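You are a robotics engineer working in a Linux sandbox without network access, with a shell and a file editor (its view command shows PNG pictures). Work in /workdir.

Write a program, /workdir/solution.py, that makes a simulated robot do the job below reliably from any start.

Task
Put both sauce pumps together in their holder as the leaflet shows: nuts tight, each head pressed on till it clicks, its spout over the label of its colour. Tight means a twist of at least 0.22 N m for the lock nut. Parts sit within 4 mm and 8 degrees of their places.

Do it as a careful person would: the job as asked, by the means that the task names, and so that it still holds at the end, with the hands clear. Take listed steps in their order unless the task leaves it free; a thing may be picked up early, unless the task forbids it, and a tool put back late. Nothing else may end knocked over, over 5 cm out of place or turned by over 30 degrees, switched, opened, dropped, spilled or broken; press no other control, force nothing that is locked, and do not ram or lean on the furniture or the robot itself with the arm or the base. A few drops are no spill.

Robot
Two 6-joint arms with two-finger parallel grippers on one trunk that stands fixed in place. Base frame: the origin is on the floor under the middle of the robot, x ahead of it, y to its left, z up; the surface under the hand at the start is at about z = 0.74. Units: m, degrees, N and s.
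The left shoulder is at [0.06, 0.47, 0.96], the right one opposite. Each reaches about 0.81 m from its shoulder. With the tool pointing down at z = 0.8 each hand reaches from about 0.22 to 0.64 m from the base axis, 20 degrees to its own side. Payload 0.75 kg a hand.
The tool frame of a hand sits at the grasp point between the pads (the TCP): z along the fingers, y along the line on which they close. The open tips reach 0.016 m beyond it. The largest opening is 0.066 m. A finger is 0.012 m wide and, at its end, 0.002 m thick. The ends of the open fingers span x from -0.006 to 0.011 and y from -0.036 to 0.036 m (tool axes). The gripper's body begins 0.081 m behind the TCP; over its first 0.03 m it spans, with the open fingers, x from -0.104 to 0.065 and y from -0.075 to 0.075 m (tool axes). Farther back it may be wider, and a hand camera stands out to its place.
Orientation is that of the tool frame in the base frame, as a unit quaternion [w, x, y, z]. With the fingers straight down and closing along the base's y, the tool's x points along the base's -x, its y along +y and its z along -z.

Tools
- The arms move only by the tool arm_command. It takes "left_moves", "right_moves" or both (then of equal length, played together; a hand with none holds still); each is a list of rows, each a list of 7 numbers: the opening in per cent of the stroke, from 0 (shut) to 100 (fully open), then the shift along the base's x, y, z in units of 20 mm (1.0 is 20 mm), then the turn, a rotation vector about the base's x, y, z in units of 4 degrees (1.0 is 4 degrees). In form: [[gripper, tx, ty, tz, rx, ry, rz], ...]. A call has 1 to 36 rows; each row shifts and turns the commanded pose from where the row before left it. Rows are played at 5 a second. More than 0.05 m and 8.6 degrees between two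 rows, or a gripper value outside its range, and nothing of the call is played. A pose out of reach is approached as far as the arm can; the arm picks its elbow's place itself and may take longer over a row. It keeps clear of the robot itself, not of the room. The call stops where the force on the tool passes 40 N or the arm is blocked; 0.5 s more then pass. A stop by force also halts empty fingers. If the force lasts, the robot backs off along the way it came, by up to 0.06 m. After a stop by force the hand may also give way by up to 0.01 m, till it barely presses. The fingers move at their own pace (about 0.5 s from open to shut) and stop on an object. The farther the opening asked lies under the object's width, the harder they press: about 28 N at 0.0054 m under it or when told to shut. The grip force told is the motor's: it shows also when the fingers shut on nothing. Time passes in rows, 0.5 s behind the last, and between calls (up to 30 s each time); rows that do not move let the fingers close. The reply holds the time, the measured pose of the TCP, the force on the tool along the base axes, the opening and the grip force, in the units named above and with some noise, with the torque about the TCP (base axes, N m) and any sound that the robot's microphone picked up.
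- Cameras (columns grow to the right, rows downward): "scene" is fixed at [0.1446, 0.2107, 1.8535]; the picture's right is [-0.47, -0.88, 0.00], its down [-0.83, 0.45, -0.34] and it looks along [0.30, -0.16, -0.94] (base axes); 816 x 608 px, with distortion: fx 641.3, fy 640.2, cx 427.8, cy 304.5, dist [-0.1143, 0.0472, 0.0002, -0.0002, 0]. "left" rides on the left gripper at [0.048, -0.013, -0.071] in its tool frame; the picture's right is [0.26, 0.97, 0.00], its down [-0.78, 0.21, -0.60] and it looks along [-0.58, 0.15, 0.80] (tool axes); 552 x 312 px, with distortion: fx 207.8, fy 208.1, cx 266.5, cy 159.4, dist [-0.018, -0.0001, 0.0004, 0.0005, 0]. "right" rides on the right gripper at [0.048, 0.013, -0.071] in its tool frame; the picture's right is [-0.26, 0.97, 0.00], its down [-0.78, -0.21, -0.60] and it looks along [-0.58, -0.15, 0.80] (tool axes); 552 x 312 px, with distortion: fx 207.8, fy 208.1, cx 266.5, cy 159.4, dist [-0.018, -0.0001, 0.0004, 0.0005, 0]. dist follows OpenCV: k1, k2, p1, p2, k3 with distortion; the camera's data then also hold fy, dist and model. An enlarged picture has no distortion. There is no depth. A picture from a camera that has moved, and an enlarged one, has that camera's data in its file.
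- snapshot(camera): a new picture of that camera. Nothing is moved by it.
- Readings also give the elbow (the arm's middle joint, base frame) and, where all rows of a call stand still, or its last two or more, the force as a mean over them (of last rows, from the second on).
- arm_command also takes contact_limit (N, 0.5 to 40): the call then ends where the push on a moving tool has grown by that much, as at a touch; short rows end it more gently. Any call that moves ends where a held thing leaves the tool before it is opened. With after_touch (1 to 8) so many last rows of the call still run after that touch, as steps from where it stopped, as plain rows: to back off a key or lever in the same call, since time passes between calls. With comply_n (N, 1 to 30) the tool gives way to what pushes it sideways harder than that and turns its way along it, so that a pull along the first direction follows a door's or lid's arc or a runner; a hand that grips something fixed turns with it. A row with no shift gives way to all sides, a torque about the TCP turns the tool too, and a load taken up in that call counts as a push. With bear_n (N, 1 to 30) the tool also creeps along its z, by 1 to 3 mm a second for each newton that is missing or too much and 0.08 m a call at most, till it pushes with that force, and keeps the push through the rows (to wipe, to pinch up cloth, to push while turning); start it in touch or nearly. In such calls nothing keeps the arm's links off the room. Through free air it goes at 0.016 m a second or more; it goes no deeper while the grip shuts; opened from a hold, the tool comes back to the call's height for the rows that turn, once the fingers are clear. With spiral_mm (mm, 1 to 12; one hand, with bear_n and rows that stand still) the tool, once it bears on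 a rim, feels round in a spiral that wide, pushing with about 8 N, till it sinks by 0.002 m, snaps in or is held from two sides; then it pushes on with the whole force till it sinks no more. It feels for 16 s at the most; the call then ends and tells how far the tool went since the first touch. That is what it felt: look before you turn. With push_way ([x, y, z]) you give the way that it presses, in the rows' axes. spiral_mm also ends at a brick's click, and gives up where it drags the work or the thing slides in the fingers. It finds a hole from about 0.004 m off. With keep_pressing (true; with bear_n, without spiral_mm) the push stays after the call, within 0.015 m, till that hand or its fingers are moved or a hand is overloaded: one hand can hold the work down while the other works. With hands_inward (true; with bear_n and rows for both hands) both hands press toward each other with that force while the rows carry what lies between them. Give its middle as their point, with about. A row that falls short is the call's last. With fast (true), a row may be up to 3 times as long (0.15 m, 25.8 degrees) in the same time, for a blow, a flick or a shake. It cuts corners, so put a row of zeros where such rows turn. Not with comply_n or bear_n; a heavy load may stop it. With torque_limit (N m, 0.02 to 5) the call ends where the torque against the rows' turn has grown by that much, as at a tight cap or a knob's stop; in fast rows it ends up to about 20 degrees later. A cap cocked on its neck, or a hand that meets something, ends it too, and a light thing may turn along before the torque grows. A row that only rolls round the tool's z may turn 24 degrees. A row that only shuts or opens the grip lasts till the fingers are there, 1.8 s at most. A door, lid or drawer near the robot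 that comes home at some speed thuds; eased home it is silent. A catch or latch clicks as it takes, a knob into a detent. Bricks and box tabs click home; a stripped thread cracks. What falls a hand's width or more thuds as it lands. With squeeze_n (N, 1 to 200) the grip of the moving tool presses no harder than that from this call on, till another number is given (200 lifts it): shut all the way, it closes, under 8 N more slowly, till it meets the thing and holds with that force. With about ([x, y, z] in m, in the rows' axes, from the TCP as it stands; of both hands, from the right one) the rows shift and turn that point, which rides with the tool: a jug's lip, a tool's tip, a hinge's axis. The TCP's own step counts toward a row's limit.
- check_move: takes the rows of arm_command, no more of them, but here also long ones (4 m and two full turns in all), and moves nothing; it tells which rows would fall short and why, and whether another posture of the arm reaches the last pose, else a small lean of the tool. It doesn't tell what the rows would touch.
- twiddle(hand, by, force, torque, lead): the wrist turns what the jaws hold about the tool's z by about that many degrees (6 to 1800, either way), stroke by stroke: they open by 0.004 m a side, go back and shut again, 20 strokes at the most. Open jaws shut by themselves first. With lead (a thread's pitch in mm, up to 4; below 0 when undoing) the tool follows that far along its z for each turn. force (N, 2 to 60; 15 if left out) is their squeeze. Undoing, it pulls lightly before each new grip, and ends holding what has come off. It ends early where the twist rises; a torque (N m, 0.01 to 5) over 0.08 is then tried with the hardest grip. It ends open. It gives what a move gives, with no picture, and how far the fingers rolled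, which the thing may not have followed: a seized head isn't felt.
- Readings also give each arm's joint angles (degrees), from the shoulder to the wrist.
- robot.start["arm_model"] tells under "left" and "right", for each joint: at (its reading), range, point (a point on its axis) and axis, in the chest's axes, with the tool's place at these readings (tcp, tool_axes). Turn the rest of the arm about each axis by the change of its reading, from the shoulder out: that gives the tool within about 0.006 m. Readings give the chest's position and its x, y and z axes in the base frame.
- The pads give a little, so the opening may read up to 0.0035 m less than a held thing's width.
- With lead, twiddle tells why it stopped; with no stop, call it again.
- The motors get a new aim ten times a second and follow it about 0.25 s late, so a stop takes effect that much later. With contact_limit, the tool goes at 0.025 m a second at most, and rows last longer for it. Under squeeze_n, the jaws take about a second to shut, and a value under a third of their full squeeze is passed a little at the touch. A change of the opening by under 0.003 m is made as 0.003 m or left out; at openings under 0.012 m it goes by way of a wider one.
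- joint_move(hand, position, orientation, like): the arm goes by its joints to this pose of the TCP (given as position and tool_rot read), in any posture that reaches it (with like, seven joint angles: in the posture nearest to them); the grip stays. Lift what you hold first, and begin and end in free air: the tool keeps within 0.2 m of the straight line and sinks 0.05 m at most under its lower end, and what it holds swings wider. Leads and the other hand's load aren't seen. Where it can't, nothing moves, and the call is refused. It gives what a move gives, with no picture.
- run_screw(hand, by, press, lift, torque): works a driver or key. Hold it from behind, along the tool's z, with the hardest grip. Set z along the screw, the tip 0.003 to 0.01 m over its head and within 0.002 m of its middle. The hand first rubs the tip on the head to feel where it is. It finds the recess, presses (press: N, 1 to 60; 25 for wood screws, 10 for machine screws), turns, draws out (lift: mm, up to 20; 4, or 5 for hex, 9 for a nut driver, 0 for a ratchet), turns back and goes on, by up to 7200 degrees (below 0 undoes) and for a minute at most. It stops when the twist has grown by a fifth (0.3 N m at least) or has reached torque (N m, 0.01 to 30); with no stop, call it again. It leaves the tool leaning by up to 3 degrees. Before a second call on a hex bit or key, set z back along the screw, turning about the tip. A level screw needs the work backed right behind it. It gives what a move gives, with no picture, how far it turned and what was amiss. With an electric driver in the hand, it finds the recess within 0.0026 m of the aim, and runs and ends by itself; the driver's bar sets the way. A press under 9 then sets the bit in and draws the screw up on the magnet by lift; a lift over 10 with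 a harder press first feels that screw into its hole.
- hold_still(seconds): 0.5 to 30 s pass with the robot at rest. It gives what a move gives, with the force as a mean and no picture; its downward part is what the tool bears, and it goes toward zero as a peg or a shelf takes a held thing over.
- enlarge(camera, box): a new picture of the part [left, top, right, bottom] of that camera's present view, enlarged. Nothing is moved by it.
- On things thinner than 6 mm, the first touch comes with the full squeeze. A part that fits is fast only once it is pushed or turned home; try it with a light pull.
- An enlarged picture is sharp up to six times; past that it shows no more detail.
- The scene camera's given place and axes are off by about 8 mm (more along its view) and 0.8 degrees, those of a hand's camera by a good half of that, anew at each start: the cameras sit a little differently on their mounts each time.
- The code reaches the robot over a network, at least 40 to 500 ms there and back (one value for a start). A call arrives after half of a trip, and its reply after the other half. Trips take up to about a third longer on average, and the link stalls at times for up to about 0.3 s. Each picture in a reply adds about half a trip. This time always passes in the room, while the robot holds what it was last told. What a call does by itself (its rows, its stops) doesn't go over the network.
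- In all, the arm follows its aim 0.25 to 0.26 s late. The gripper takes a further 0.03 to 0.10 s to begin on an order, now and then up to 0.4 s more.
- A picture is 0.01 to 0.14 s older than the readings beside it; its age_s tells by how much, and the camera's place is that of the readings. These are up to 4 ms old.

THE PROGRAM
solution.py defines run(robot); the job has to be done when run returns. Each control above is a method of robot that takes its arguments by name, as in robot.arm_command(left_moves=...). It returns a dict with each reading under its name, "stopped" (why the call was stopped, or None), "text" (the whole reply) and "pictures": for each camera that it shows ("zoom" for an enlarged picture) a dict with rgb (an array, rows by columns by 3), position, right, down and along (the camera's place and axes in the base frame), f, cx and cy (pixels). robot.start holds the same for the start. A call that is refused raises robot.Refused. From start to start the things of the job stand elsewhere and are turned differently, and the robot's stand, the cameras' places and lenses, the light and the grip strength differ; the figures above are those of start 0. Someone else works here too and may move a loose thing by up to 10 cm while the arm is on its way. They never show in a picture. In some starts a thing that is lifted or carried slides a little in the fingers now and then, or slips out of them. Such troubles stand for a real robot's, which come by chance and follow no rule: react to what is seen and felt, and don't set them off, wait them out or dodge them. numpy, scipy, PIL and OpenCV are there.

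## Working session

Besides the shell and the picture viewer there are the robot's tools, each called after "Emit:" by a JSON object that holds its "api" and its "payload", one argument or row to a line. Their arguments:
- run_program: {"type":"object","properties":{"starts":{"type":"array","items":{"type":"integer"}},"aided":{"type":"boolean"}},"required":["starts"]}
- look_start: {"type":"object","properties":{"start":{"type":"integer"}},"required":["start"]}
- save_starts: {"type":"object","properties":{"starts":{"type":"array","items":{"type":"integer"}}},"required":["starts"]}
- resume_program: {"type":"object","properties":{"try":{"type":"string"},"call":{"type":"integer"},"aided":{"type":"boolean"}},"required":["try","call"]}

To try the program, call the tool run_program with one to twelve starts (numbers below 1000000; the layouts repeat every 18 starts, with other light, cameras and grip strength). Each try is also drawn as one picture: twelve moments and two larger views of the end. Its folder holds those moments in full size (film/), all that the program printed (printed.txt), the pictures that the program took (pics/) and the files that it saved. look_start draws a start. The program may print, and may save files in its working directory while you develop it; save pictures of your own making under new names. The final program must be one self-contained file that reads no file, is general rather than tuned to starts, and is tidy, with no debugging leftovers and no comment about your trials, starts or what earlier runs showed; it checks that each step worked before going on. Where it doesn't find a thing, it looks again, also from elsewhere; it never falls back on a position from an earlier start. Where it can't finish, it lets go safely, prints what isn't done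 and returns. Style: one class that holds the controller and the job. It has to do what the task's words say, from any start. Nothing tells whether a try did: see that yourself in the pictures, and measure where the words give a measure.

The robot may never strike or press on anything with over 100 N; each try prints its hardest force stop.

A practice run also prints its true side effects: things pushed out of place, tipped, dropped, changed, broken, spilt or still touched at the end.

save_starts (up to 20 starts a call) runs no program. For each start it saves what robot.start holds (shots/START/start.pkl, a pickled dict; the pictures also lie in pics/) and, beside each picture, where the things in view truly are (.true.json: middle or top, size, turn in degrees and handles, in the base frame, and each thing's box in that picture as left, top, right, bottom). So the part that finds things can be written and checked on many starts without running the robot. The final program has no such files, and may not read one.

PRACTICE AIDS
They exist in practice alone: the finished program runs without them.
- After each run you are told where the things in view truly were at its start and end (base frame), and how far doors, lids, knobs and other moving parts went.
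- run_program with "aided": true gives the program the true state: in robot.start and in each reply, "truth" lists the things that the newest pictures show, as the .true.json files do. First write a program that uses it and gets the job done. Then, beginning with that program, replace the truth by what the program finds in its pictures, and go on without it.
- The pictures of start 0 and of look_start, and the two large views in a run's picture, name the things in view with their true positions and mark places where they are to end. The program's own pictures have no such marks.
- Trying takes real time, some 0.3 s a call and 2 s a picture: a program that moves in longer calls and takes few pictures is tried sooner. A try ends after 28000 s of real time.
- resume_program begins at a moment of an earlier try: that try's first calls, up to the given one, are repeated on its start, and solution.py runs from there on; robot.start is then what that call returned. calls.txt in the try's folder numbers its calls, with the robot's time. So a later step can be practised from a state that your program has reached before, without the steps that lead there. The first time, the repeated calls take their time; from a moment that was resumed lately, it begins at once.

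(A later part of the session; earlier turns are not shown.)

```bash
cd /workdir && cat src/a_geom.py src/b_shapes.py
```

```text
"""Put two sauce pumps together in their holder.

The hand cameras fit edge models of the parts. One Kalman filter holds the parts' poses together
with what is wrong in the arms' readings and in the cameras' mounts. The left hand sets in jars
and covers, the right hand everything else. Lengths are in metres and angles in radians.
"""
from types import SimpleNamespace as Record

import cv2
import numpy as np
from scipy.linalg import block_diag
from scipy.spatial.transform import Rotation

DEG = np.pi / 180
UP = np.array([0., 0., 1.])
JOINTS = [0, 1, 3, 4, 5, 6]
TABLE, TRAY = .74, .745


# ---------------------------------------------------------------- geometry

def turn(vector):
    return Rotation.from_rotvec(vector).as_matrix()


def pose(p=(0, 0, 0), R=None, yaw=0.):
    T = np.eye(4)
    T[:3, :3] = turn(UP * yaw) if R is None else R
    T[:3, 3] = p
    return T


def inv(T):
    return pose(-T[:3, :3].T @ T[:3, 3], T[:3, :3].T)


def apply(T, P):
    return np.asarray(P, float) @ T[:3, :3].T + T[:3, 3]


def norm(v):
    return np.linalg.norm(v, axis=-1)


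def unit(v):
    return v / np.maximum(norm(v), 1e-12)[..., None]


def wrap(angle, period=2 * np.pi):
    return (angle + period / 2) % period - period / 2


def heading(angle):
    return np.stack([np.cos(angle), np.sin(angle), 0 * angle], -1)


def bearing(v):
    return np.arctan2(v[1], v[0])


def lean(T):
    """How far the frame's z is from upright."""
    return np.arccos(np.clip(T[2, 2], -1, 1))


def raised(T, height):
    return pose(UP * height) @ T


def small(step):
    """The motion made of the shift step[:3] and the turn step[3:]."""
    return pose(step[:3], turn(step[3:]))


def about(pivot, step):
    """The same, turning about pivot."""
    return pose(pivot) @ small(step) @ pose(-pivot)


def gap(T, F):
    """The shift and turn that take the frame F to T."""
    return np.r_[T[:3, 3] - F[:3, 3], Rotation.from_matrix(T[:3, :3] @ F[:3, :3].T).as_rotvec()]


def between(A, B, s):
    return about(A[:3, 3], s * gap(B, A)) @ A


def lever(T, pivot):
    """Takes a small motion in the frame T to the same motion in base axes about pivot."""
    R = T[:3, :3]
    return np.block([[R, np.cross(R.T, pivot - T[:3, 3]).T], [np.zeros((3, 3)), R]])


def aimed(point, yaw, tilt, depth=0.):
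    """The tool pose that points down, tilted toward yaw, with point that far beyond its TCP."""
    R = turn(UP * yaw) @ turn([0, np.pi - tilt, 0])
    return pose(np.asarray(point, float) - depth * R[:, 2], R)


# ---------------------------------------------------------------- the arms

def chain(arm, q):
    """The tool pose at the joint angles q, with a point on each joint's axis and the axes."""
    M, points, axes = np.eye(4), [], []
    for point, axis, R in zip(arm.points, arm.axes, turn(arm.axes * (q - arm.rest)[:, None])):
        points.append(apply(M, point))
        axes.append(M[:3, :3] @ axis)
        M = M @ pose(point - R @ point, R)
    return M @ arm.tool, np.array(points), np.array(axes)


def jacobian(points, axes, pivot):
    return np.c_[np.cross(axes, pivot - points), axes].T


def solve(arm, T, q):
    """Joint angles near q that give the tool pose T."""
    for _ in range(20):
        F, points, axes = chain(arm, q)
        J, miss = jacobian(points, axes, F[:3, 3]), gap(T, F)
        if norm(miss) < 1e-6:
            break
        step = np.linalg.solve(J.T @ J + 1e-6 * np.eye(6), J.T @ miss)
        q = q + step / max(1, abs(step).max() / .3)
    return q


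def loads(arm, q):
    """Roughly the torque of the arm's own weight on each joint."""
    T, points, axes = chain(arm, q)
    weights = ((points[1:3].mean(0), 8, 2), (points[[2, 4]].mean(0), 7, 4), (apply(T, [0, 0, -.11]), 9, 6))
    return sum(-w * jacobian(points, axes, at)[2] * (np.arange(6) < carriers) for at, w, carriers in weights)


def stretch(arm, T):
    """How far the wrist is from the shoulder at the tool pose T."""
    return norm(apply(T, [0, 0, -.2]) - arm.points[1])


# ---------------------------------------------------------------- models of the parts
# A model is a list of pieces. Wires give edges: a sharp edge has no radius, a round rod shows two
# outlines. Solids hide what is behind them, bulk is only in the way. Spots have a known colour.

def wire(points, tangents, radius=0.):
    points = np.array(points, float)
    return [('wire', np.c_[points, unit(np.broadcast_to(tangents, points.shape)), np.full(len(points), radius)])]


def line(a, b, radius=0., spacing=.006):
    a, b = np.array(a, float), np.array(b, float)
    n = max(2, int(norm(b - a) / spacing))
    return wire(a + np.outer((np.arange(n) + .5) / n, b - a), b - a, radius)


def frame(x, y0, y1, z, shift=0., spacing=.006, trim=0., radius=0.):
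    corners = np.array([(shift - x, y0, z), (shift + x, y0, z), (shift + x, y1, z), (shift - x, y1, z)])
    sides = zip(corners, np.roll(corners, 1, 0))
    return sum((line(a + trim * unit(b - a), b - trim * unit(b - a), radius, spacing) for a, b in sides), [])


def square(half, z, shift=0., **options):
    return frame(half, -half, half, z, shift, **options)


def ring(radius, z, n=32):
    a = np.arange(n) * 2 * np.pi / n
    return wire(radius * heading(a) + UP * z, heading(a + np.pi / 2))


def coil(radius, z0, z1, turns, thickness):
    s = np.linspace(0, 1, int(turns * 14))
    a = 2 * np.pi * turns * s
    rise = UP * (z1 - z0) / (2 * np.pi * turns * radius)
    return wire(radius * heading(a) + np.outer(z0 + s * (z1 - z0), UP), heading(a + np.pi / 2) + rise, thickness)


def block(x0, x1, y0, y1, z0, z1):
    return [('solid', np.c_[np.r_[np.eye(3), -np.eye(3)], [x1, y1, z1, -x0, -y0, -z0]])]


def rod(radius, z0, z1, spacing=.005):
    sides = np.c_[heading(np.arange(20) * np.pi / 10), np.full(20, .985 * radius)]
    outline = line(UP * z0, UP * z1, radius, spacing) if spacing else []
    return outline + [('solid', np.r_[sides, [[0, 0, 1, z1], [0, 0, -1, -z0]]])]


def spots(colour, radius, z, n=8):
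    return [(colour, radius * heading(np.arange(n) * 2 * np.pi / n) + UP * z)]


def bulk(pieces):
    return [('bulk', data) for _, data in pieces]


def model(pieces, period=0., stride=5 * DEG, sunk=0., rough=.00015):
    """The part looks the same after a turn of period, much the same after one of stride.

    A stand on the tray may hide it up to the height sunk. Its edges are true to about rough."""
    def of(*kinds):
        return [data for kind, data in pieces if kind in kinds]
    return Record(wires=np.concatenate([np.zeros((0, 7)), *of('wire')]), solids=of('solid'), balls=of('ball'),
                  bulk=of('solid', 'bulk'), period=period, stride=stride, sunk=sunk, rough=rough,
                  spots=[piece for piece in pieces if piece[0] not in ('wire', 'solid', 'ball', 'bulk')])


def holder_model():
    pieces = frame(.122, -.0615, .0615, .095) + frame(.122, -.1155, -.0615, .012)
    pieces += frame(.122, -.1155, .0615, 0, spacing=.012) + block(-.122, .122, -.1155, .0615, 0, .012)
    pieces += block(-.122, .122, .047, .0615, 0, .095) + block(-.122, .122, -.0615, -.047, 0, .095)
    pieces += block(-.013, .013, -.06, .06, 0, .095)
    for side in (-1, 1):
        pieces += square(.047, .095, .06 * side) + block(*sorted((.107 * side, .122 * side)), -.06, .06, 0, .095)
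        for y in (-.0615, .0615):
            pieces += line((.122 * side, y, .012), (.122 * side, y, .095), 0, .008)
    return model(pieces, 2 * np.pi, rough=.0003)


def jar_model():
    pieces = square(.044, .1088, trim=.004, radius=.0013) + square(.0435, 0, trim=.005)
    pieces += block(-.047, .047, -.047, .047, .106, .1086)
    for corner in heading(np.arange(1, 8, 2) * np.pi / 4) * 2 ** .5:
        pieces += line(.0405 * corner + UP * .003, .0423 * corner + UP * .108, .003, .01)
    sides = np.c_[heading(np.arange(8) * np.pi / 4)[:, :2], [-.0164, -.0232] * 4, [.0435, .0603] * 4]
    pieces += [('solid', np.r_[sides, [[0, 0, 1, .108], [0, 0, -1, 0]]])]
    return model(pieces + spots('pale', .04, .11) + spots('pale', .04, .03), np.pi / 2, rough=.0003)


def cover_model():
    pieces = square(.0485, .012) + square(.0485, .0086) + block(-.0485, .0485, -.0485, .0485, .0086, .012)
    pieces += ring(.021, .03) + ring(.0176, .0307) + rod(.021, .012, .0303, .004) + block(-.041, .041, -.041, .041, 0, .01)
    return model(pieces + spots('pale', .038, .012), np.pi / 2, rough=.0002)


def head_model(colour):
    pieces = ring(.0193, .014) + ring(.0193, .0235) + ring(.0155, .0278) + ring(.013, 0, 24)
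    pieces += rod(.0193, .014, .0235, .003) + rod(.0155, .0235, .0278, 0) + rod(.013, 0, .014, .003)
    pieces += line((.023, 0, .0188), (.066, 0, .017), .0049, .003) + line((.0805, 0, .012), (.0835, 0, .004), .0049, .003)
    pieces += spots(colour, .012, .027) + [(colour, np.linspace((.025, 0, .018), (.075, 0, .016), 8))]
    return model(pieces + bulk(block(0, .088, -.005, .005, .002, .024)), 2 * np.pi)


def finger_lines(width, side):
    """Corners of a finger's tip and the ways its four edges run back from there, in the tool frame."""
    tip = np.array([[-2.45, 0, 18.3], [7.35, 0, 18.3], [7.35, 2.4, 18.3], [-2.45, 2.4, 18.3]]) / 1000
    back = np.array([[-.358, .097, -1], [.193, .097, -1], [.193, .437, -1], [-.358, .437, -1]])
    return (tip + [0, width / 2, 0]) * [1, side, 1], back * [1, side, 1]


def finger_hulls(width):
    """Corners of the convex pieces that make up the fingers."""
    hulls = []
    for side in (-1, 1):
        tip, back = finger_lines(width, side)
        knuckle = [(x, side * (width / 2 + y), z) for x, z in ((.0195, -.034), (.021, -.058)) for y in (.008, .036)]
        hulls += [np.r_[tip, tip + .075 * back], np.r_[knuckle, tip + .045 * back, tip + .075 * back]]
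    return hulls


def fingers_model(width):
    pieces = []
    for side in (-1, 1):
        tip, back = finger_lines(width, side)
        pieces += line(tip[0], tip[1], 0, .0012)
        for i in (0, 2):
            pieces += line(tip[i] + .002 * back[i], tip[i] + .04 * back[i], 0, .002)
    return model(pieces)


MODELS = {
    'holder': holder_model(),
    'jar': jar_model(),
    'cover': cover_model(),
    'barrel': model(ring(.0205, .126) + ring(.0205, .117) + ring(.0125, .1257) + rod(.016, .005, .117, .008) + rod(.013, 0, .005, 0)
                    + rod(.0205, .117, .126, .003) + spots('pale', .0175, .126) + spots('black', .004, .126), sunk=.016),
    'ball': model([('ball', (.008, .008))] + spots('orange', .003, .01) + bulk(rod(.008, 0, .016, 0))),
    'spring': model(coil(.011, .001, .059, 7.5, .0009) + bulk(rod(.012, 0, .06, 0)), 2 * np.pi, 60 * DEG),
    'plunger': model(ring(.0125, .017, 20) + ring(.005, .1, 10) + rod(.0125, 0, .017, .004) + rod(.005, .017, .1)
                     + spots('pale', .009, .017) + [('pale', np.linspace(UP * .02, UP * .1, 8))], sunk=.01),
    'nut': model(ring(.0257, .025) + ring(.026, 0) + rod(.026, 0, .025, .004) + spots('black', .018, .025)),
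    'collar': model(ring(.011, .0134, 24) + ring(.011, 0, 24) + ring(.0054, .0132, 12) + rod(.011, 0, .0134, .003)
                    + spots('green', .008, .014)),
    'red head': head_model('red'),
    'yellow head': head_model('yellow'),
}
DRIP_TRAY = model(frame(.122, -.1155, -.0615, .012) + line((-.122, -.1155, 0), (.122, -.1155, 0)))


def hand_points(width):
    """Points on the outside of a hand, in its tool frame."""
    points = []
    for side in (-1, 1):
        tip, back = finger_lines(width, side)
        for s in (0, .008, .016, .025, .035, .05, .065, .08):
            corners = tip + s * back
            points += [corners, (corners + np.roll(corners, 1, 0)) / 2]
    body = np.meshgrid(np.linspace(-.104, .04, 8), np.linspace(-.075, .075, 9), [-.081, -.11, -.15])
    camera = np.meshgrid([.045, .066], [-.023, 0, .023], [-.068, -.09])
    return np.concatenate(points + [np.stack(grid, -1).reshape(-1, 3) for grid in (body, camera)])


def shape_points(shape):
    return outline(shape, np.array([1., 0, 0]))[0]


def clearance(P, bodies):
    """Roughly how near the points come to the bodies."""
    least = 1.
    for shape, T in bodies:
        near = apply(inv(T), P[norm(P - T[:3, 3]) < .22])
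        for planes in shape.bulk:
            least = (near @ planes[:, :3].T - planes[:, 3]).max(1).min(initial=least)
    return least


def outline(shape, eye):
    """Points and tangents of the model's edges as seen from eye, all in its own frame."""
    P, D, r = shape.wires[:, :3], shape.wires[:, 3:6], shape.wires[:, 6:]
    for radius, z in shape.balls:
        view = unit(eye - UP * z)
        flat = unit(np.cross(view, [.3, .5, .1]))
        a = np.arange(16)[:, None] * np.pi / 16
        P, D = np.tile(UP * z, (16, 1)), flat * np.cos(a) + np.cross(view, flat) * np.sin(a)
        r = np.full((16, 1), radius)
    toward = eye - P - ((eye - P) * D).sum(1, keepdims=True) * D
    k = np.minimum(r / np.maximum(norm(toward), 1e-6)[:, None], 1)
    middle, aside = P + r * k * unit(toward), r * np.sqrt(1 - k * k) * np.cross(D, unit(toward))
    thick = r[:, 0] > 0
    return np.r_[middle + aside, (middle - aside)[thick]], np.r_[D, D[thick]]


def hidden(shape, P, eye):
    """Which points lie behind the model's solids, all in its own frame."""
    covered = np.zeros(len(P), bool)
    for planes in shape.solids:
        a, b = (X @ planes[:, :3].T - planes[:, 3] + .0004 for X in (P, eye))
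        s = a / np.where(a == b, 1, a - b)
        enter, leave = np.where((a > 0) & (b <= 0), s, 0).max(1), np.where((a <= 0) & (b > 0), s, 1).min(1)
        covered |= (enter < leave) & ~((a > 0) & (b > 0)).any(1)
    return covered


def unhidden(P, eye, bodies):
    keep = np.ones(len(P), bool)
    for shape, T in bodies:
        back = inv(T)
        keep[keep] = ~hidden(shape, apply(back, P[keep]), apply(back, eye))
    return keep


def edges(shape, T, eye, others=(), floor=-1.):
    """The edges of the model at T that show from eye, above the height floor in its own frame."""
    P, D = outline(shape, apply(inv(T), eye))
    P, D = apply(T, P[P[:, 2] >= floor]), D[P[:, 2] >= floor] @ T[:3, :3].T
    keep = unhidden(P, eye, [(shape, T), *others])
    return P[keep], D[keep]
```

```bash
cd /workdir && cat src/c_vision.py
```

```text
# ---------------------------------------------------------------- pictures
# A view holds an undistorted picture, its lens, its camera's pose T and the pixels behind fingers.

def camera_pose(picture):
    axes = np.array([picture[key] for key in ('right', 'down', 'along')]).T
    return pose(picture['position'], Rotation.from_matrix(axes).as_matrix())


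def new_view(picture):
    rgb = np.ascontiguousarray(picture['rgb'], np.uint8)
    return Record(rgb=rgb, image=rgb.astype(np.float32), size=np.array(rgb.shape[1::-1]), f=picture['f'],
                  centre=np.array([picture['cx'], picture['cy']]) - .5, T=camera_pose(picture),
                  blind=np.zeros(rgb.shape[:2], np.uint8), maps={})


def project(view, P):
    c = (P - view.T[:3, 3]) @ view.T[:3, :3]
    return view.centre + view.f * c[..., :2] / np.maximum(c[..., 2:], 1e-4)


def pixels(view, uv):
    i = np.clip(np.round(uv), 0, view.size - 1).astype(int)
    return i[..., 1], i[..., 0]


def shows(view, uv, border=3):
    return ((uv >= border) & (uv < view.size - 1 - border)).all(-1) & (view.blind[pixels(view, uv)] == 0)


def across(view, P, D):
    """Directions in the picture at right angles to the edges."""
    d = unit(project(view, P + 1e-4 * D) - project(view, P))
    return np.stack([d[..., 1], -d[..., 0]], -1)


def blank_out(view, corners, margin):
    """Mark the outline of a convex body as blind."""
    depth = apply(inv(view.T), corners)[:, 2]
    if depth.min() > .003:
        hull = cv2.convexHull(np.clip(project(view, corners), -2e4, 2e4).astype(np.int32))
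        cv2.fillConvexPoly(view.blind, hull, 1)
        cv2.polylines(view.blind, [hull], True, 1, 3 + int(2 * margin * view.f / depth.max()))


def colour_map(view, name):
    """How well each pixel has the named colour, from 0 to 1."""
    if name not in view.maps:
        hue, rich, bright = cv2.split(cv2.cvtColor(view.image / 255, cv2.COLOR_RGB2HSV))
        dark = bright < .42 * np.percentile(bright[view.blind == 0], 70)
        bands = {'red': (-20, 11, .55), 'orange': (9, 32, .62), 'yellow': (33, 62, .6), 'green': (85, 170, .35),
                 'blue': (-170, -125, .3)}
        masks = {key: ((hue - low) % 360 < high - low) & (rich > least) & (bright > .12)
                 for key, (low, high, least) in bands.items()}
        masks['pale'] = ~np.any(list(masks.values()), 0) & ~dark
        masks['black'] = dark
        view.maps.update({key: cv2.GaussianBlur(mask.astype(np.float32), (0, 0), 1) for key, mask in masks.items()})
    return view.maps[name]


def edge_maps(view, blur):
    """For each of 12 directions, how near each pixel is to an edge across that direction."""
    if blur not in view.maps:
        smooth = cv2.GaussianBlur(view.image, (0, 0), 1.)
        gx, gy = cv2.Sobel(smooth, -1, 1, 0) / 8, cv2.Sobel(smooth, -1, 0, 1) / 8
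        xx, xy, yy = (gx * gx).sum(2), (gx * gy).sum(2), (gy * gy).sum(2)
        angle, size = .5 * np.arctan2(2 * xy, xx - yy), np.sqrt(xx + yy)
        x, y = np.meshgrid(*[np.arange(n, dtype=np.float32) for n in view.size])
        c, s = np.cos(angle), np.sin(angle)
        crest = (size >= cv2.remap(size, x + c, y + s, 1)) & (size >= cv2.remap(size, x - c, y - s, 1))
        crest &= view.blind == 0
        floor = 2.5 * np.percentile(size, 35) + .5
        maps = np.zeros((12, *size.shape), np.uint8)
        for k in range(12):
            along = crest & (np.abs(np.cos(angle - k * np.pi / 12)) > .965)
            for level in (1, 2.5):
                far = cv2.distanceTransform((~(along & (size > level * floor))).astype(np.uint8), cv2.DIST_L2, 3)
                maps[k] += (127 * np.exp(-.5 * np.minimum(far / blur, 9) ** 2)).astype(np.uint8)
        view.maps[blur] = maps
    return view.maps[blur]


def agreement(view, uv, n, blur):
    """How well edges lie under the pixels uv, across the directions n, and which of these pixels show."""
    k = np.round(np.arctan2(n[..., 1], n[..., 0]) * 12 / np.pi).astype(int) % 12
    seen = shows(view, uv)
    return edge_maps(view, blur)[(k, *pixels(view, uv))] / 254 * seen, seen


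def crossings(view, uv, n, reach):
    """Offsets and weights of the edges met along the directions n through the pixels uv."""
    s = np.arange(-reach - 3, reach + 3.1, .5)
    t = np.stack([-n[:, 1], n[:, 0]], 1)
    profile = 0
    for side in (-1.5, -.5, .5, 1.5):
        at = ((uv + side * t)[:, None] + s[:, None] * n[:, None]).astype(np.float32)
        profile = profile + cv2.remap(view.image, at, None, cv2.INTER_LINEAR, borderMode=cv2.BORDER_REPLICATE) / 4
    x = np.arange(-5, 6)
    kernel = x * np.exp(-.5 * (x / 1.6) ** 2)
    slope = norm(cv2.filter2D(profile, -1, (2 * kernel / (kernel @ x))[None]))
    a, b, c = slope[:, 4:-6], slope[:, 5:-5], slope[:, 6:-4]
    offset = s[5:-5] + .25 * np.clip((a - c) / np.minimum(a - 2 * b + c, -1e-6), -1, 1)
    floor = min(2.5 * np.percentile(slope, 25) + .5, 5.)
    weight = np.where((b >= a) & (b > c) & (b > floor), np.sqrt(b / (b + 8 * floor)), 0)
    return offset, weight * shows(view, uv[:, None] + s[5:-5, None] * n[:, None], 1)


def flow(view, P, pivot):
    """How the pixels of the points P move with a shift and a turn about pivot."""
    c = apply(inv(view.T), P)
    g = np.concatenate([np.tile(np.eye(2), (len(P), 1, 1)), -c[:, :2, None] / c[:, 2:, None]], 2)
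    g = view.f / c[:, 2:, None] * g @ view.T[:3, :3].T
    return np.concatenate([g, np.cross((P - pivot)[:, None], g)], 2)


def settle(view, trace, pivot, spread, step, widths):
    """Draw the edges given by trace(motion) onto those of the picture, beginning at step.

    spread is the covariance of the shift and turn about pivot before this picture."""
    prior = np.linalg.inv(spread)
    for width in widths:
        P, D = trace(about(pivot, step))
        keep = shows(view, project(view, P))
        if keep.sum() < 8:
            return None
        P, D = P[keep], D[keep]
        n = across(view, P, D)
        J = np.einsum('ni,nij->nj', n, flow(view, P, pivot + step[:3]))
        offset, weight = crossings(view, project(view, P), n, np.ceil(2.5 * width + 1))
        change, trust = np.zeros(6), min(1., 40 / len(J)) / width ** 2
        for _ in range(6):
            miss = offset - (J @ change)[:, None]
            w = weight * np.exp(-.5 * (miss / width) ** 2)
            w /= w.sum(1, keepdims=True) + .12
            H = trust * J.T * w.sum(1) @ J + prior
            change = change + np.linalg.solve(H, trust * J.T @ (w * miss).sum(1) - prior @ (step + change))
        step = step + change
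    near = (weight * np.exp(-.5 * (miss / (1.2 * width)) ** 2)).max(1)
    return Record(step=step, spread=np.linalg.inv(H), count=len(J), support=np.minimum(near / .45, 1).mean(),
                  surprise=np.sqrt(step @ prior @ step))


def fit(view, trace, pivot, spread):
    """Try many placings within spread, settle the likeliest few and give the best of them."""
    P, D = trace(np.eye(4))
    keep = shows(view, project(view, P))
    if keep.sum() < 8:
        return None
    thin = slice(None, None, 1 + keep.sum() // 150)
    P, D = P[keep][thin], D[keep][thin]
    uv, n, J = project(view, P), across(view, P, D), flow(view, P, pivot)
    root, chance = np.linalg.cholesky(spread), np.random.default_rng(0)
    blur = 2. if np.sqrt(((J @ root) ** 2).sum(2).mean()) < 8 else 4.
    draws = np.r_[np.zeros((1, 6)), 1.3 * chance.standard_normal((2500, 6))]
    for scatter in (.35, .12, 0):
        value, seen = agreement(view, uv + np.einsum('nij,kj->kni', J @ root, draws), n, blur)
        merit = (value + .25 * ~seen).mean(1) - .004 * (draws ** 2).sum(1)
        draws = draws[np.argsort(-merit)[:40]]
        if scatter:
            draws = np.r_[draws, np.repeat(draws, 20, 0) + scatter * chance.standard_normal((800, 6))]
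    starts = []
    for step in draws @ root.T:
        if len(starts) < 3 and all(norm(J @ (step - other)).mean() > blur for other in starts):
            starts.append(step)
    results = [settle(view, trace, pivot, spread, step, (blur, 1.5, 1., .7)) for step in starts]
    return max(filter(None, results), key=lambda r: r.support - .004 * r.surprise ** 2, default=None)


def scan(views, shape, area, z, others=(), spacing=.002, blur=1.5):
    """Places and turns in area (x0, x1, y0, y1) where the upright model suits the views, best first."""
    yaws = np.arange(0, shape.period, shape.stride) if shape.period else [0.]
    tile = np.arange(-.024 + spacing / 2, .024, spacing)
    tile = np.stack(np.meshgrid(tile, tile, [0.]), -1).reshape(-1, 3)
    found = []
    for x in np.arange(area[0] + .024, area[1] + .024, .048):
        for y in np.arange(area[2] + .024, area[3] + .024, .048):
            shifts = tile[tinted(views, shape.spots[:1], pose((x, y, z)), tile) > .45]
            for yaw in yaws if len(shifts) else ():
                T = pose((x, y, z), yaw=yaw)
                merit = matched(views, shape, T, shifts, others, blur) * tinted(views, shape.spots, T, shifts) ** .5
                found.append((merit.max(), pose(shifts[merit.argmax()]) @ T))
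    best = []
    for merit, T in sorted(found, key=lambda item: -item[0]):
        if len(best) < 8 and all(norm(T[:3, 3] - other[:3, 3]) > .016 for _, other in best):
            best.append((merit, T))
    return best


def tinted(views, spots, T, shifts=np.zeros((1, 3))):
    """For each shift of the model, the share of its spots that have their colour in the views."""
    good, count = np.zeros(len(shifts)) + 1e-9, 0
    for view in views:
        for colour, points in spots:
            uv = project(view, apply(T, points) + shifts[:, None])
            seen = shows(view, uv)
            good, count = good + (colour_map(view, colour)[pixels(view, uv)] * seen).sum(1), count + seen.sum(1)
    return good / (count + 1) if spots else good + 1


def matched(views, shape, T, shifts=np.zeros((1, 3)), others=(), blur=1.5, unseen=0.):
    """For each shift of the model, the share of its edges that the views bear out."""
    good, count = np.zeros(len(shifts)), 0
    for view in views:
        P, D = edges(shape, T, view.T[:3, 3], others, shape.sunk - 1e-6)
        thin = slice(None, None, 1 + len(P) // 90)
        P, D = P[thin], D[thin]
        if len(P) and shows(view, project(view, P)).any():
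            value, seen = agreement(view, project(view, P + shifts[:, None]), across(view, P, D), blur)
            good, count = good + value.sum(1) / len(P), count + seen.mean(1)
    return (good + .3 * unseen) / (count + .3)




def floor_under(views, T, shape):
    """The height of what the model at T stands on: the trays are blue."""
    radius = .04 if shape.period == np.pi / 2 else .022
    return TRAY if tinted(views, spots('blue', radius + .015, 0, 16), T)[0] > .3 else TABLE
```

```bash
cd /workdir && cat src/d_ctl.py
```

```text
# ---------------------------------------------------------------- the controller and the job

REACH = .598
STRAY = np.square([.0015] * 3 + [.3 * DEG] * 3)
SAGGING = [1, 2, 4]
BAND = np.array([.22, .75, .65, .22, .3, .3]) * DEG
FINEST_STEP = np.array([.015, .03, .05, .08, .06, .15]) * DEG
SURVEY = ((.28, .36, 1.03, 0, 5), (.42, .38, 1.03, -5, 10), (.44, .30, 1.01, 20, 28), (.40, .16, 1.03, 25, 12),
          (.36, .10, 1.02, 55, 18), (.27, .16, 1.02, 60, 5), (.36, .20, 1.02, -45, 8))


class PumpFitter:
    """Sees, moves and does the job."""

    def __init__(self, robot):
        self.robot = robot
        self.doubt = np.zeros((0, 0))
        self.things = []
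        self.left, self.right = self.new_arm('left', 1), self.new_arm('right', -1)
        self.read(robot.start)

    # ------------------------------------------------------------ what is known, and how well

    def new_slot(self, sigmas):
        first = len(self.doubt)
        self.doubt = block_diag(self.doubt, np.diag(np.square(sigmas)))
        return np.arange(first, len(self.doubt))

    def new_arm(self, name, side):
        start = self.robot.start
        given, picture = start['arm_model'][name], start['pictures'][name]
        chest = pose(start['chest position'], Rotation.from_matrix(np.array(start['chest axes']).T).as_matrix())
        tool = chest @ pose(given['tcp'], Rotation.from_matrix(np.array(given['tool_axes']).T).as_matrix())
        rest, mount = np.array(given['at'])[JOINTS] * DEG, inv(tool) @ camera_pose(picture)
        return Record(name=name, side=side, tool=tool, rest=rest, q=rest, lens=picture, given_mount=mount,
                      points=apply(chest, np.array(given['point'])[JOINTS]),
                      axes=unit(np.array(given['axis'])[JOINTS] @ chest[:3, :3].T),
                      offsets=np.zeros(6), offset_slot=self.new_slot([2.2 * DEG] * 6),
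                      sag=np.zeros(6), sag_slot=self.new_slot([.2 * DEG] * 3),
                      mount=mount, mount_slot=self.new_slot([.003, .003, .008] + [.5 * DEG] * 3),
                      stray=np.eye(4), stray_slot=self.new_slot(np.sqrt(STRAY)),
                      lag=np.zeros(6), width=.066, opening=.066, load=None)

    def new_thing(self, kind, T):
        thing = Record(kind=kind, shape=MODELS[kind], T=T, slot=self.new_slot([0] * 6), arm=None, seated=False)
        self.things.append(thing)
        return thing

    def reset(self, slot, variances, keep=0.):
        self.doubt[slot] *= keep
        self.doubt[:, slot] *= keep
        self.doubt[slot, slot] += variances

    def suppose(self, thing, T, across, up, tilt, spin):
        """Take the thing to be at T, give or take so much, whatever was known of it."""
        thing.T = T if thing.arm is None else inv(self.tool(thing.arm)) @ T
        self.loosen(thing, across, up, tilt, spin, 0.)

    def loosen(self, thing, across, up=0., tilt=0., spin=0., keep=1.):
        self.reset(thing.slot, np.square([across, across, up, tilt, tilt, spin * bool(thing.shape.period)]), keep)

    def forget_stray(self, arm, keep=0.):
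        """The part of an arm's error that no constant explains fades as its posture changes."""
        arm.stray = small(keep * gap(arm.stray, np.eye(4)))
        self.reset(arm.stray_slot, (1 - keep ** 2) * STRAY, keep)

    def remember(self):
        return self.doubt.copy(), [(item, dict(vars(item))) for item in (self.left, self.right, *self.things)]

    def recall(self, memory):
        self.doubt = memory[0].copy()
        for item, state in memory[1]:
            vars(item).update(state)

    def correct(self, change):
        for arm in (self.left, self.right):
            arm.offsets = arm.offsets + change[arm.offset_slot]
            arm.sag = arm.sag + change[arm.sag_slot] @ np.eye(6)[SAGGING]
            arm.mount = arm.mount @ small(change[arm.mount_slot])
            arm.stray = arm.stray @ small(change[arm.stray_slot])
        for thing in self.things:
            thing.T = thing.T @ small(change[thing.slot])

    def bias(self, arm, q):
        return arm.offsets + arm.sag * loads(arm, q)

    def tool(self, arm, q=None):
        """Where the tool truly is."""
        q = arm.q if q is None else q
        return chain(arm, q + self.bias(arm, q))[0] @ arm.stray

    def where(self, thing):
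        return thing.T if thing.arm is None else self.tool(thing.arm) @ thing.T

    def tool_sway(self, arm, q, pivot):
        """How the tool's pose, taken about pivot, depends on all the unknowns."""
        T, points, axes = chain(arm, q + self.bias(arm, q))
        J = np.zeros((6, len(self.doubt)))
        J[:, arm.offset_slot] = jacobian(points, axes, pivot)
        J[:, arm.sag_slot] = (J[:, arm.offset_slot] * loads(arm, q))[:, SAGGING]
        J[:, arm.stray_slot] = lever(T, pivot)
        return J

    def seen_sway(self, arm, q, thing, pivot):
        """The same for a thing's pose as the arm's camera sees it."""
        J = -self.tool_sway(arm, q, pivot)
        J[:, arm.mount_slot] = -lever(self.tool(arm, q) @ arm.mount, pivot)
        J[:, thing.slot] = lever(self.where(thing), pivot)
        return J if thing.arm is None else J + self.tool_sway(thing.arm, thing.arm.q, pivot)

    # ------------------------------------------------------------ seeing

    def other(self, arm):
        return self.left if arm is self.right else self.right

    def photograph(self, arm, points=None, finest=.00018):
        """A picture by the arm's camera, enlarged round the points if there are any."""
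        lens = arm.lens
        size = np.array(lens['rgb'].shape[1::-1], float)
        low, high = np.zeros(2), size
        if points is not None:
            c = apply(inv(self.tool(arm) @ arm.mount), points)
            slope = np.clip(c[:, :2] / np.maximum(c[:, 2:], .01), -1.4, 1.4)
            uv = lens['f'] * slope * (1 + lens['dist'][0] * norm(slope)[:, None] ** 2) + [lens['cx'], lens['cy']]
            share = max((np.ptp(uv, axis=0) / size).max(), finest * lens['f'] / np.median(c[:, 2]), 1 / 6)
            half = size * min(share, 1) / 2
            middle = np.clip((uv.min(0) + uv.max(0)) / 2, half, size - half)
            low, high = middle - half, middle + half
        reply = self.robot.enlarge(camera=arm.name, box=[int(round(v)) for v in (*low, *high)])
        view = new_view(reply['pictures']['zoom'])
        self.moved(arm, solve(arm, view.T @ inv(arm.given_mount), arm.q))
        view.arm, view.q = arm, arm.q
        self.place_view(view)
        for hand in (self.left, self.right):
            for corners in finger_hulls(hand.width):
                blank_out(view, apply(self.tool(hand), corners), .0006 if hand is arm else .002)
        return view

    def place_view(self, view):
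        view.T = self.tool(view.arm, view.q) @ view.arm.mount
        return view

    def bodies(self, but=()):
        return [(thing.shape, self.where(thing)) for thing in self.things if all(thing is not t for t in but)]

    def measure(self, view, thing):
        """Fit the thing in the view, within what is known of both."""
        T, eye = self.where(thing), self.place_view(view).T[:3, 3]
        floor = thing.shape.sunk - 1e-6 if thing.arm is None and not thing.seated else -1.
        P, _ = edges(thing.shape, T, eye, floor=floor)
        if not len(P):
            return None
        pivot, size, rough = P.mean(0), norm(P - P.mean(0)).max() + .001, thing.shape.rough
        others = [(shape, F) for shape, F in self.bodies([thing]) if not unhidden(P, eye, [(shape, F)]).all()]
        J, way = self.seen_sway(view.arm, view.q, thing, pivot), pivot - eye
        blur = block_diag(np.outer(way, way) * (.004 + .7 * rough / size) ** 2 + np.eye(3) * rough ** 2,
                          np.eye(3) * (rough / size + .001) ** 2)
        before = J @ self.doubt @ J.T + blur
        result = fit(view, lambda M: edges(thing.shape, M @ T, eye, others, floor), pivot, before)
        if result is None or result.count < 12 or result.surprise > 5:
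            return None
        result.J, result.before, result.merit = J, before, result.support - .006 * result.surprise ** 2
        return result

    def sight(self, view, thing, slack=None, least=.6):
        """Fit the thing in the view and learn from a good fit. Gives the share of its edges that show.

        Where the fit is doubtful, try also whether the thing has moved by as much as slack."""
        result = self.measure(view, thing)
        if slack is not None and (result is None or result.merit < .88):
            known = self.doubt.copy()
            self.loosen(thing, *slack)
            if thing.arm is not view.arm:
                self.reset(view.arm.stray_slot, 2 * STRAY, 1.)
            moved = self.measure(view, thing)
            if moved and moved.count >= 25 and moved.merit > (max(result.merit + .05, least) if result else least):
                log('      moved', thing.kind, result and (round(result.support, 2), round(result.surprise, 1)))
                result = moved
            else:
                self.doubt = known
        self.last_fit = result
        if result is None:
            return 0.
        if result.support >= least:
            gain = np.linalg.solve(result.before, result.J @ self.doubt).T
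            self.correct(gain @ result.step)
            self.doubt -= gain @ (result.before - result.spread) @ gain.T
        return result.support

    def find_mount(self, arm):
        """Learn where the camera sits from the outline of its own fingers."""
        fingers = self.new_thing('holder', np.eye(4))
        fingers.arm, fingers.shape = arm, fingers_model(arm.width)
        corners = apply(self.tool(arm), fingers.shape.wires[:, :3])
        for points in (None, corners):
            view = self.photograph(arm, points)
            view.blind[:] = 0
            level = np.percentile(view.image.max(2), 75)
            view.image = np.minimum(view.image, .5 * level) * 200 / level
            self.sight(view, fingers)
        self.things.remove(fingers)

    # ------------------------------------------------------------ moving

    def moved(self, arm, q):
        self.forget_stray(arm, np.exp(-norm((q - arm.q)[:5]) / (50 * DEG)))
        arm.lag, arm.q = arm.lag - (q - arm.q), q

    def read(self, reply):
        """Take in a reply. Position, orientation and joint angles are each rounded, so use all three."""
        weights = np.r_[[1 / .00005] * 3, [1 / (.035 * DEG)] * 9]
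        for arm in (self.left, self.right):
            w, *xyz = reply[arm.name + '_tool_rot']
            T = pose(reply[arm.name + '_position'], Rotation.from_quat([*xyz, w]).as_matrix())
            q = np.array(reply[arm.name + '_joint angles'])[JOINTS] * DEG
            F, points, axes = chain(arm, q)
            J = np.r_[jacobian(points, axes, F[:3, 3]), np.eye(6)] * weights[:, None]
            self.moved(arm, q + np.linalg.lstsq(J, np.r_[gap(T, F), np.zeros(6)] * weights, rcond=None)[0])
            arm.width = reply[arm.name + '_grip_width']
        self.reply = reply

    def joints_for(self, arm, G, q):
        """The readings at which the tool is truly at G."""
        true = solve(arm, G @ inv(arm.stray), q + self.bias(arm, q))
        return true - self.bias(arm, true - self.bias(arm, q))

    def play(self, arm, aims, rest=1, **options):
        """Lead the arm's command through the joint angles aims."""
        rows, last = [], chain(arm, arm.q + arm.lag)[0]
        grip = float(np.clip(arm.opening / .066 * 100, 0, 100))
        for q in aims:
            T = chain(arm, q)[0]
            step, last = gap(T, last), T
            n = int(max(norm(step[:3]) / .048, norm(step[3:]) / (8.3 * DEG))) + 1
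            rows += [[grip, *(step[:3] / .02 / n).tolist(), *(step[3:] / (4 * DEG) / n).tolist()]] * n
        rows += [[grip, 0, 0, 0, 0, 0, 0]] * rest
        if len(aims):
            arm.lag = aims[-1] - arm.q
        for first in range(0, len(rows), 36):
            self.read(self.robot.arm_command(**{arm.name + '_moves': rows[first:first + 36]}, **options))
            if self.reply['stopped']:
                log('STOP', self.reply['stopped'], self.reply['text'][:300])
                arm.lag = np.zeros(6)
                break

    def path_to(self, arm, goal, q, pace, least=4):
        """Joint angles along the straight way from q to the true tool pose goal, easing in and out."""
        T, path = self.tool(arm, q), [q]
        miss = gap(goal, T)
        n = max(least, int(1.5 * max(norm(miss[:3]), norm(miss[3:]) * .3) / pace) + 1)
        for s in np.arange(1, n + 1) / n:
            path.append(self.joints_for(arm, between(T, goal, s * s * (3 - 2 * s)), path[-1]))
        return path[1:]

    def follow(self, arm, path, trust=1., **options):
        """Take the joints along the path.

        A joint moves only when its command leads it by its friction band, so the command is given
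        that lead on the way and loses it at the end. What the joints then fall short by is put
        down to the lead, as far as trust says; it has to be 0 where something may be touched."""
        path = np.array([arm.q, *path])
        path = np.where(abs(path - arm.q).max(0) > FINEST_STEP, path, arm.q)
        aims, lead = [], arm.lag
        for before, q in zip(path, path[1:]):
            way = np.sign(q - before) * (abs(q - before) > 1e-6)
            new = np.where(way != 0, way * BAND, lead)
            if norm(new - lead) > DEG and norm(q - before) < 2 * DEG:
                aims.append(before + new)
            lead = new
            aims.append(q + lead)
        self.play(arm, aims + [q + lead, q + lead, q], rest=0, **options)
        arm.lag = arm.lag * (1 - trust * (abs(path - path[0]).max(0) > 0))

    def glide(self, arm, *goals, pace=.04, **options):
        """Go straight from one true tool pose to the next."""
        path = [arm.q]
        for goal in goals:
            path += self.path_to(arm, goal, path[-1], pace)
        self.follow(arm, path[1:], **options)

    def approach(self, arm, G, height=.005, **options):
        """Come down to G with each joint from the same side as ever, so that its errors repeat."""
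        q = self.joints_for(arm, G, arm.q)
        high = self.joints_for(arm, raised(G, height), q)
        way = np.where(abs(q - high) > 10 * DEG * height, np.sign(q - high), 1)
        back = high - way * .3 * DEG
        high = np.where(way * (q - high) < 0, q, high)
        path = [arm.q + (back - arm.q) * s for s in (.3, .8, 1)] + [back + (high - back) * s for s in (.5, 1)]
        self.follow(arm, path + [high + (q - high) * s for s in (.35, .7, .9, 1)], **options)
```

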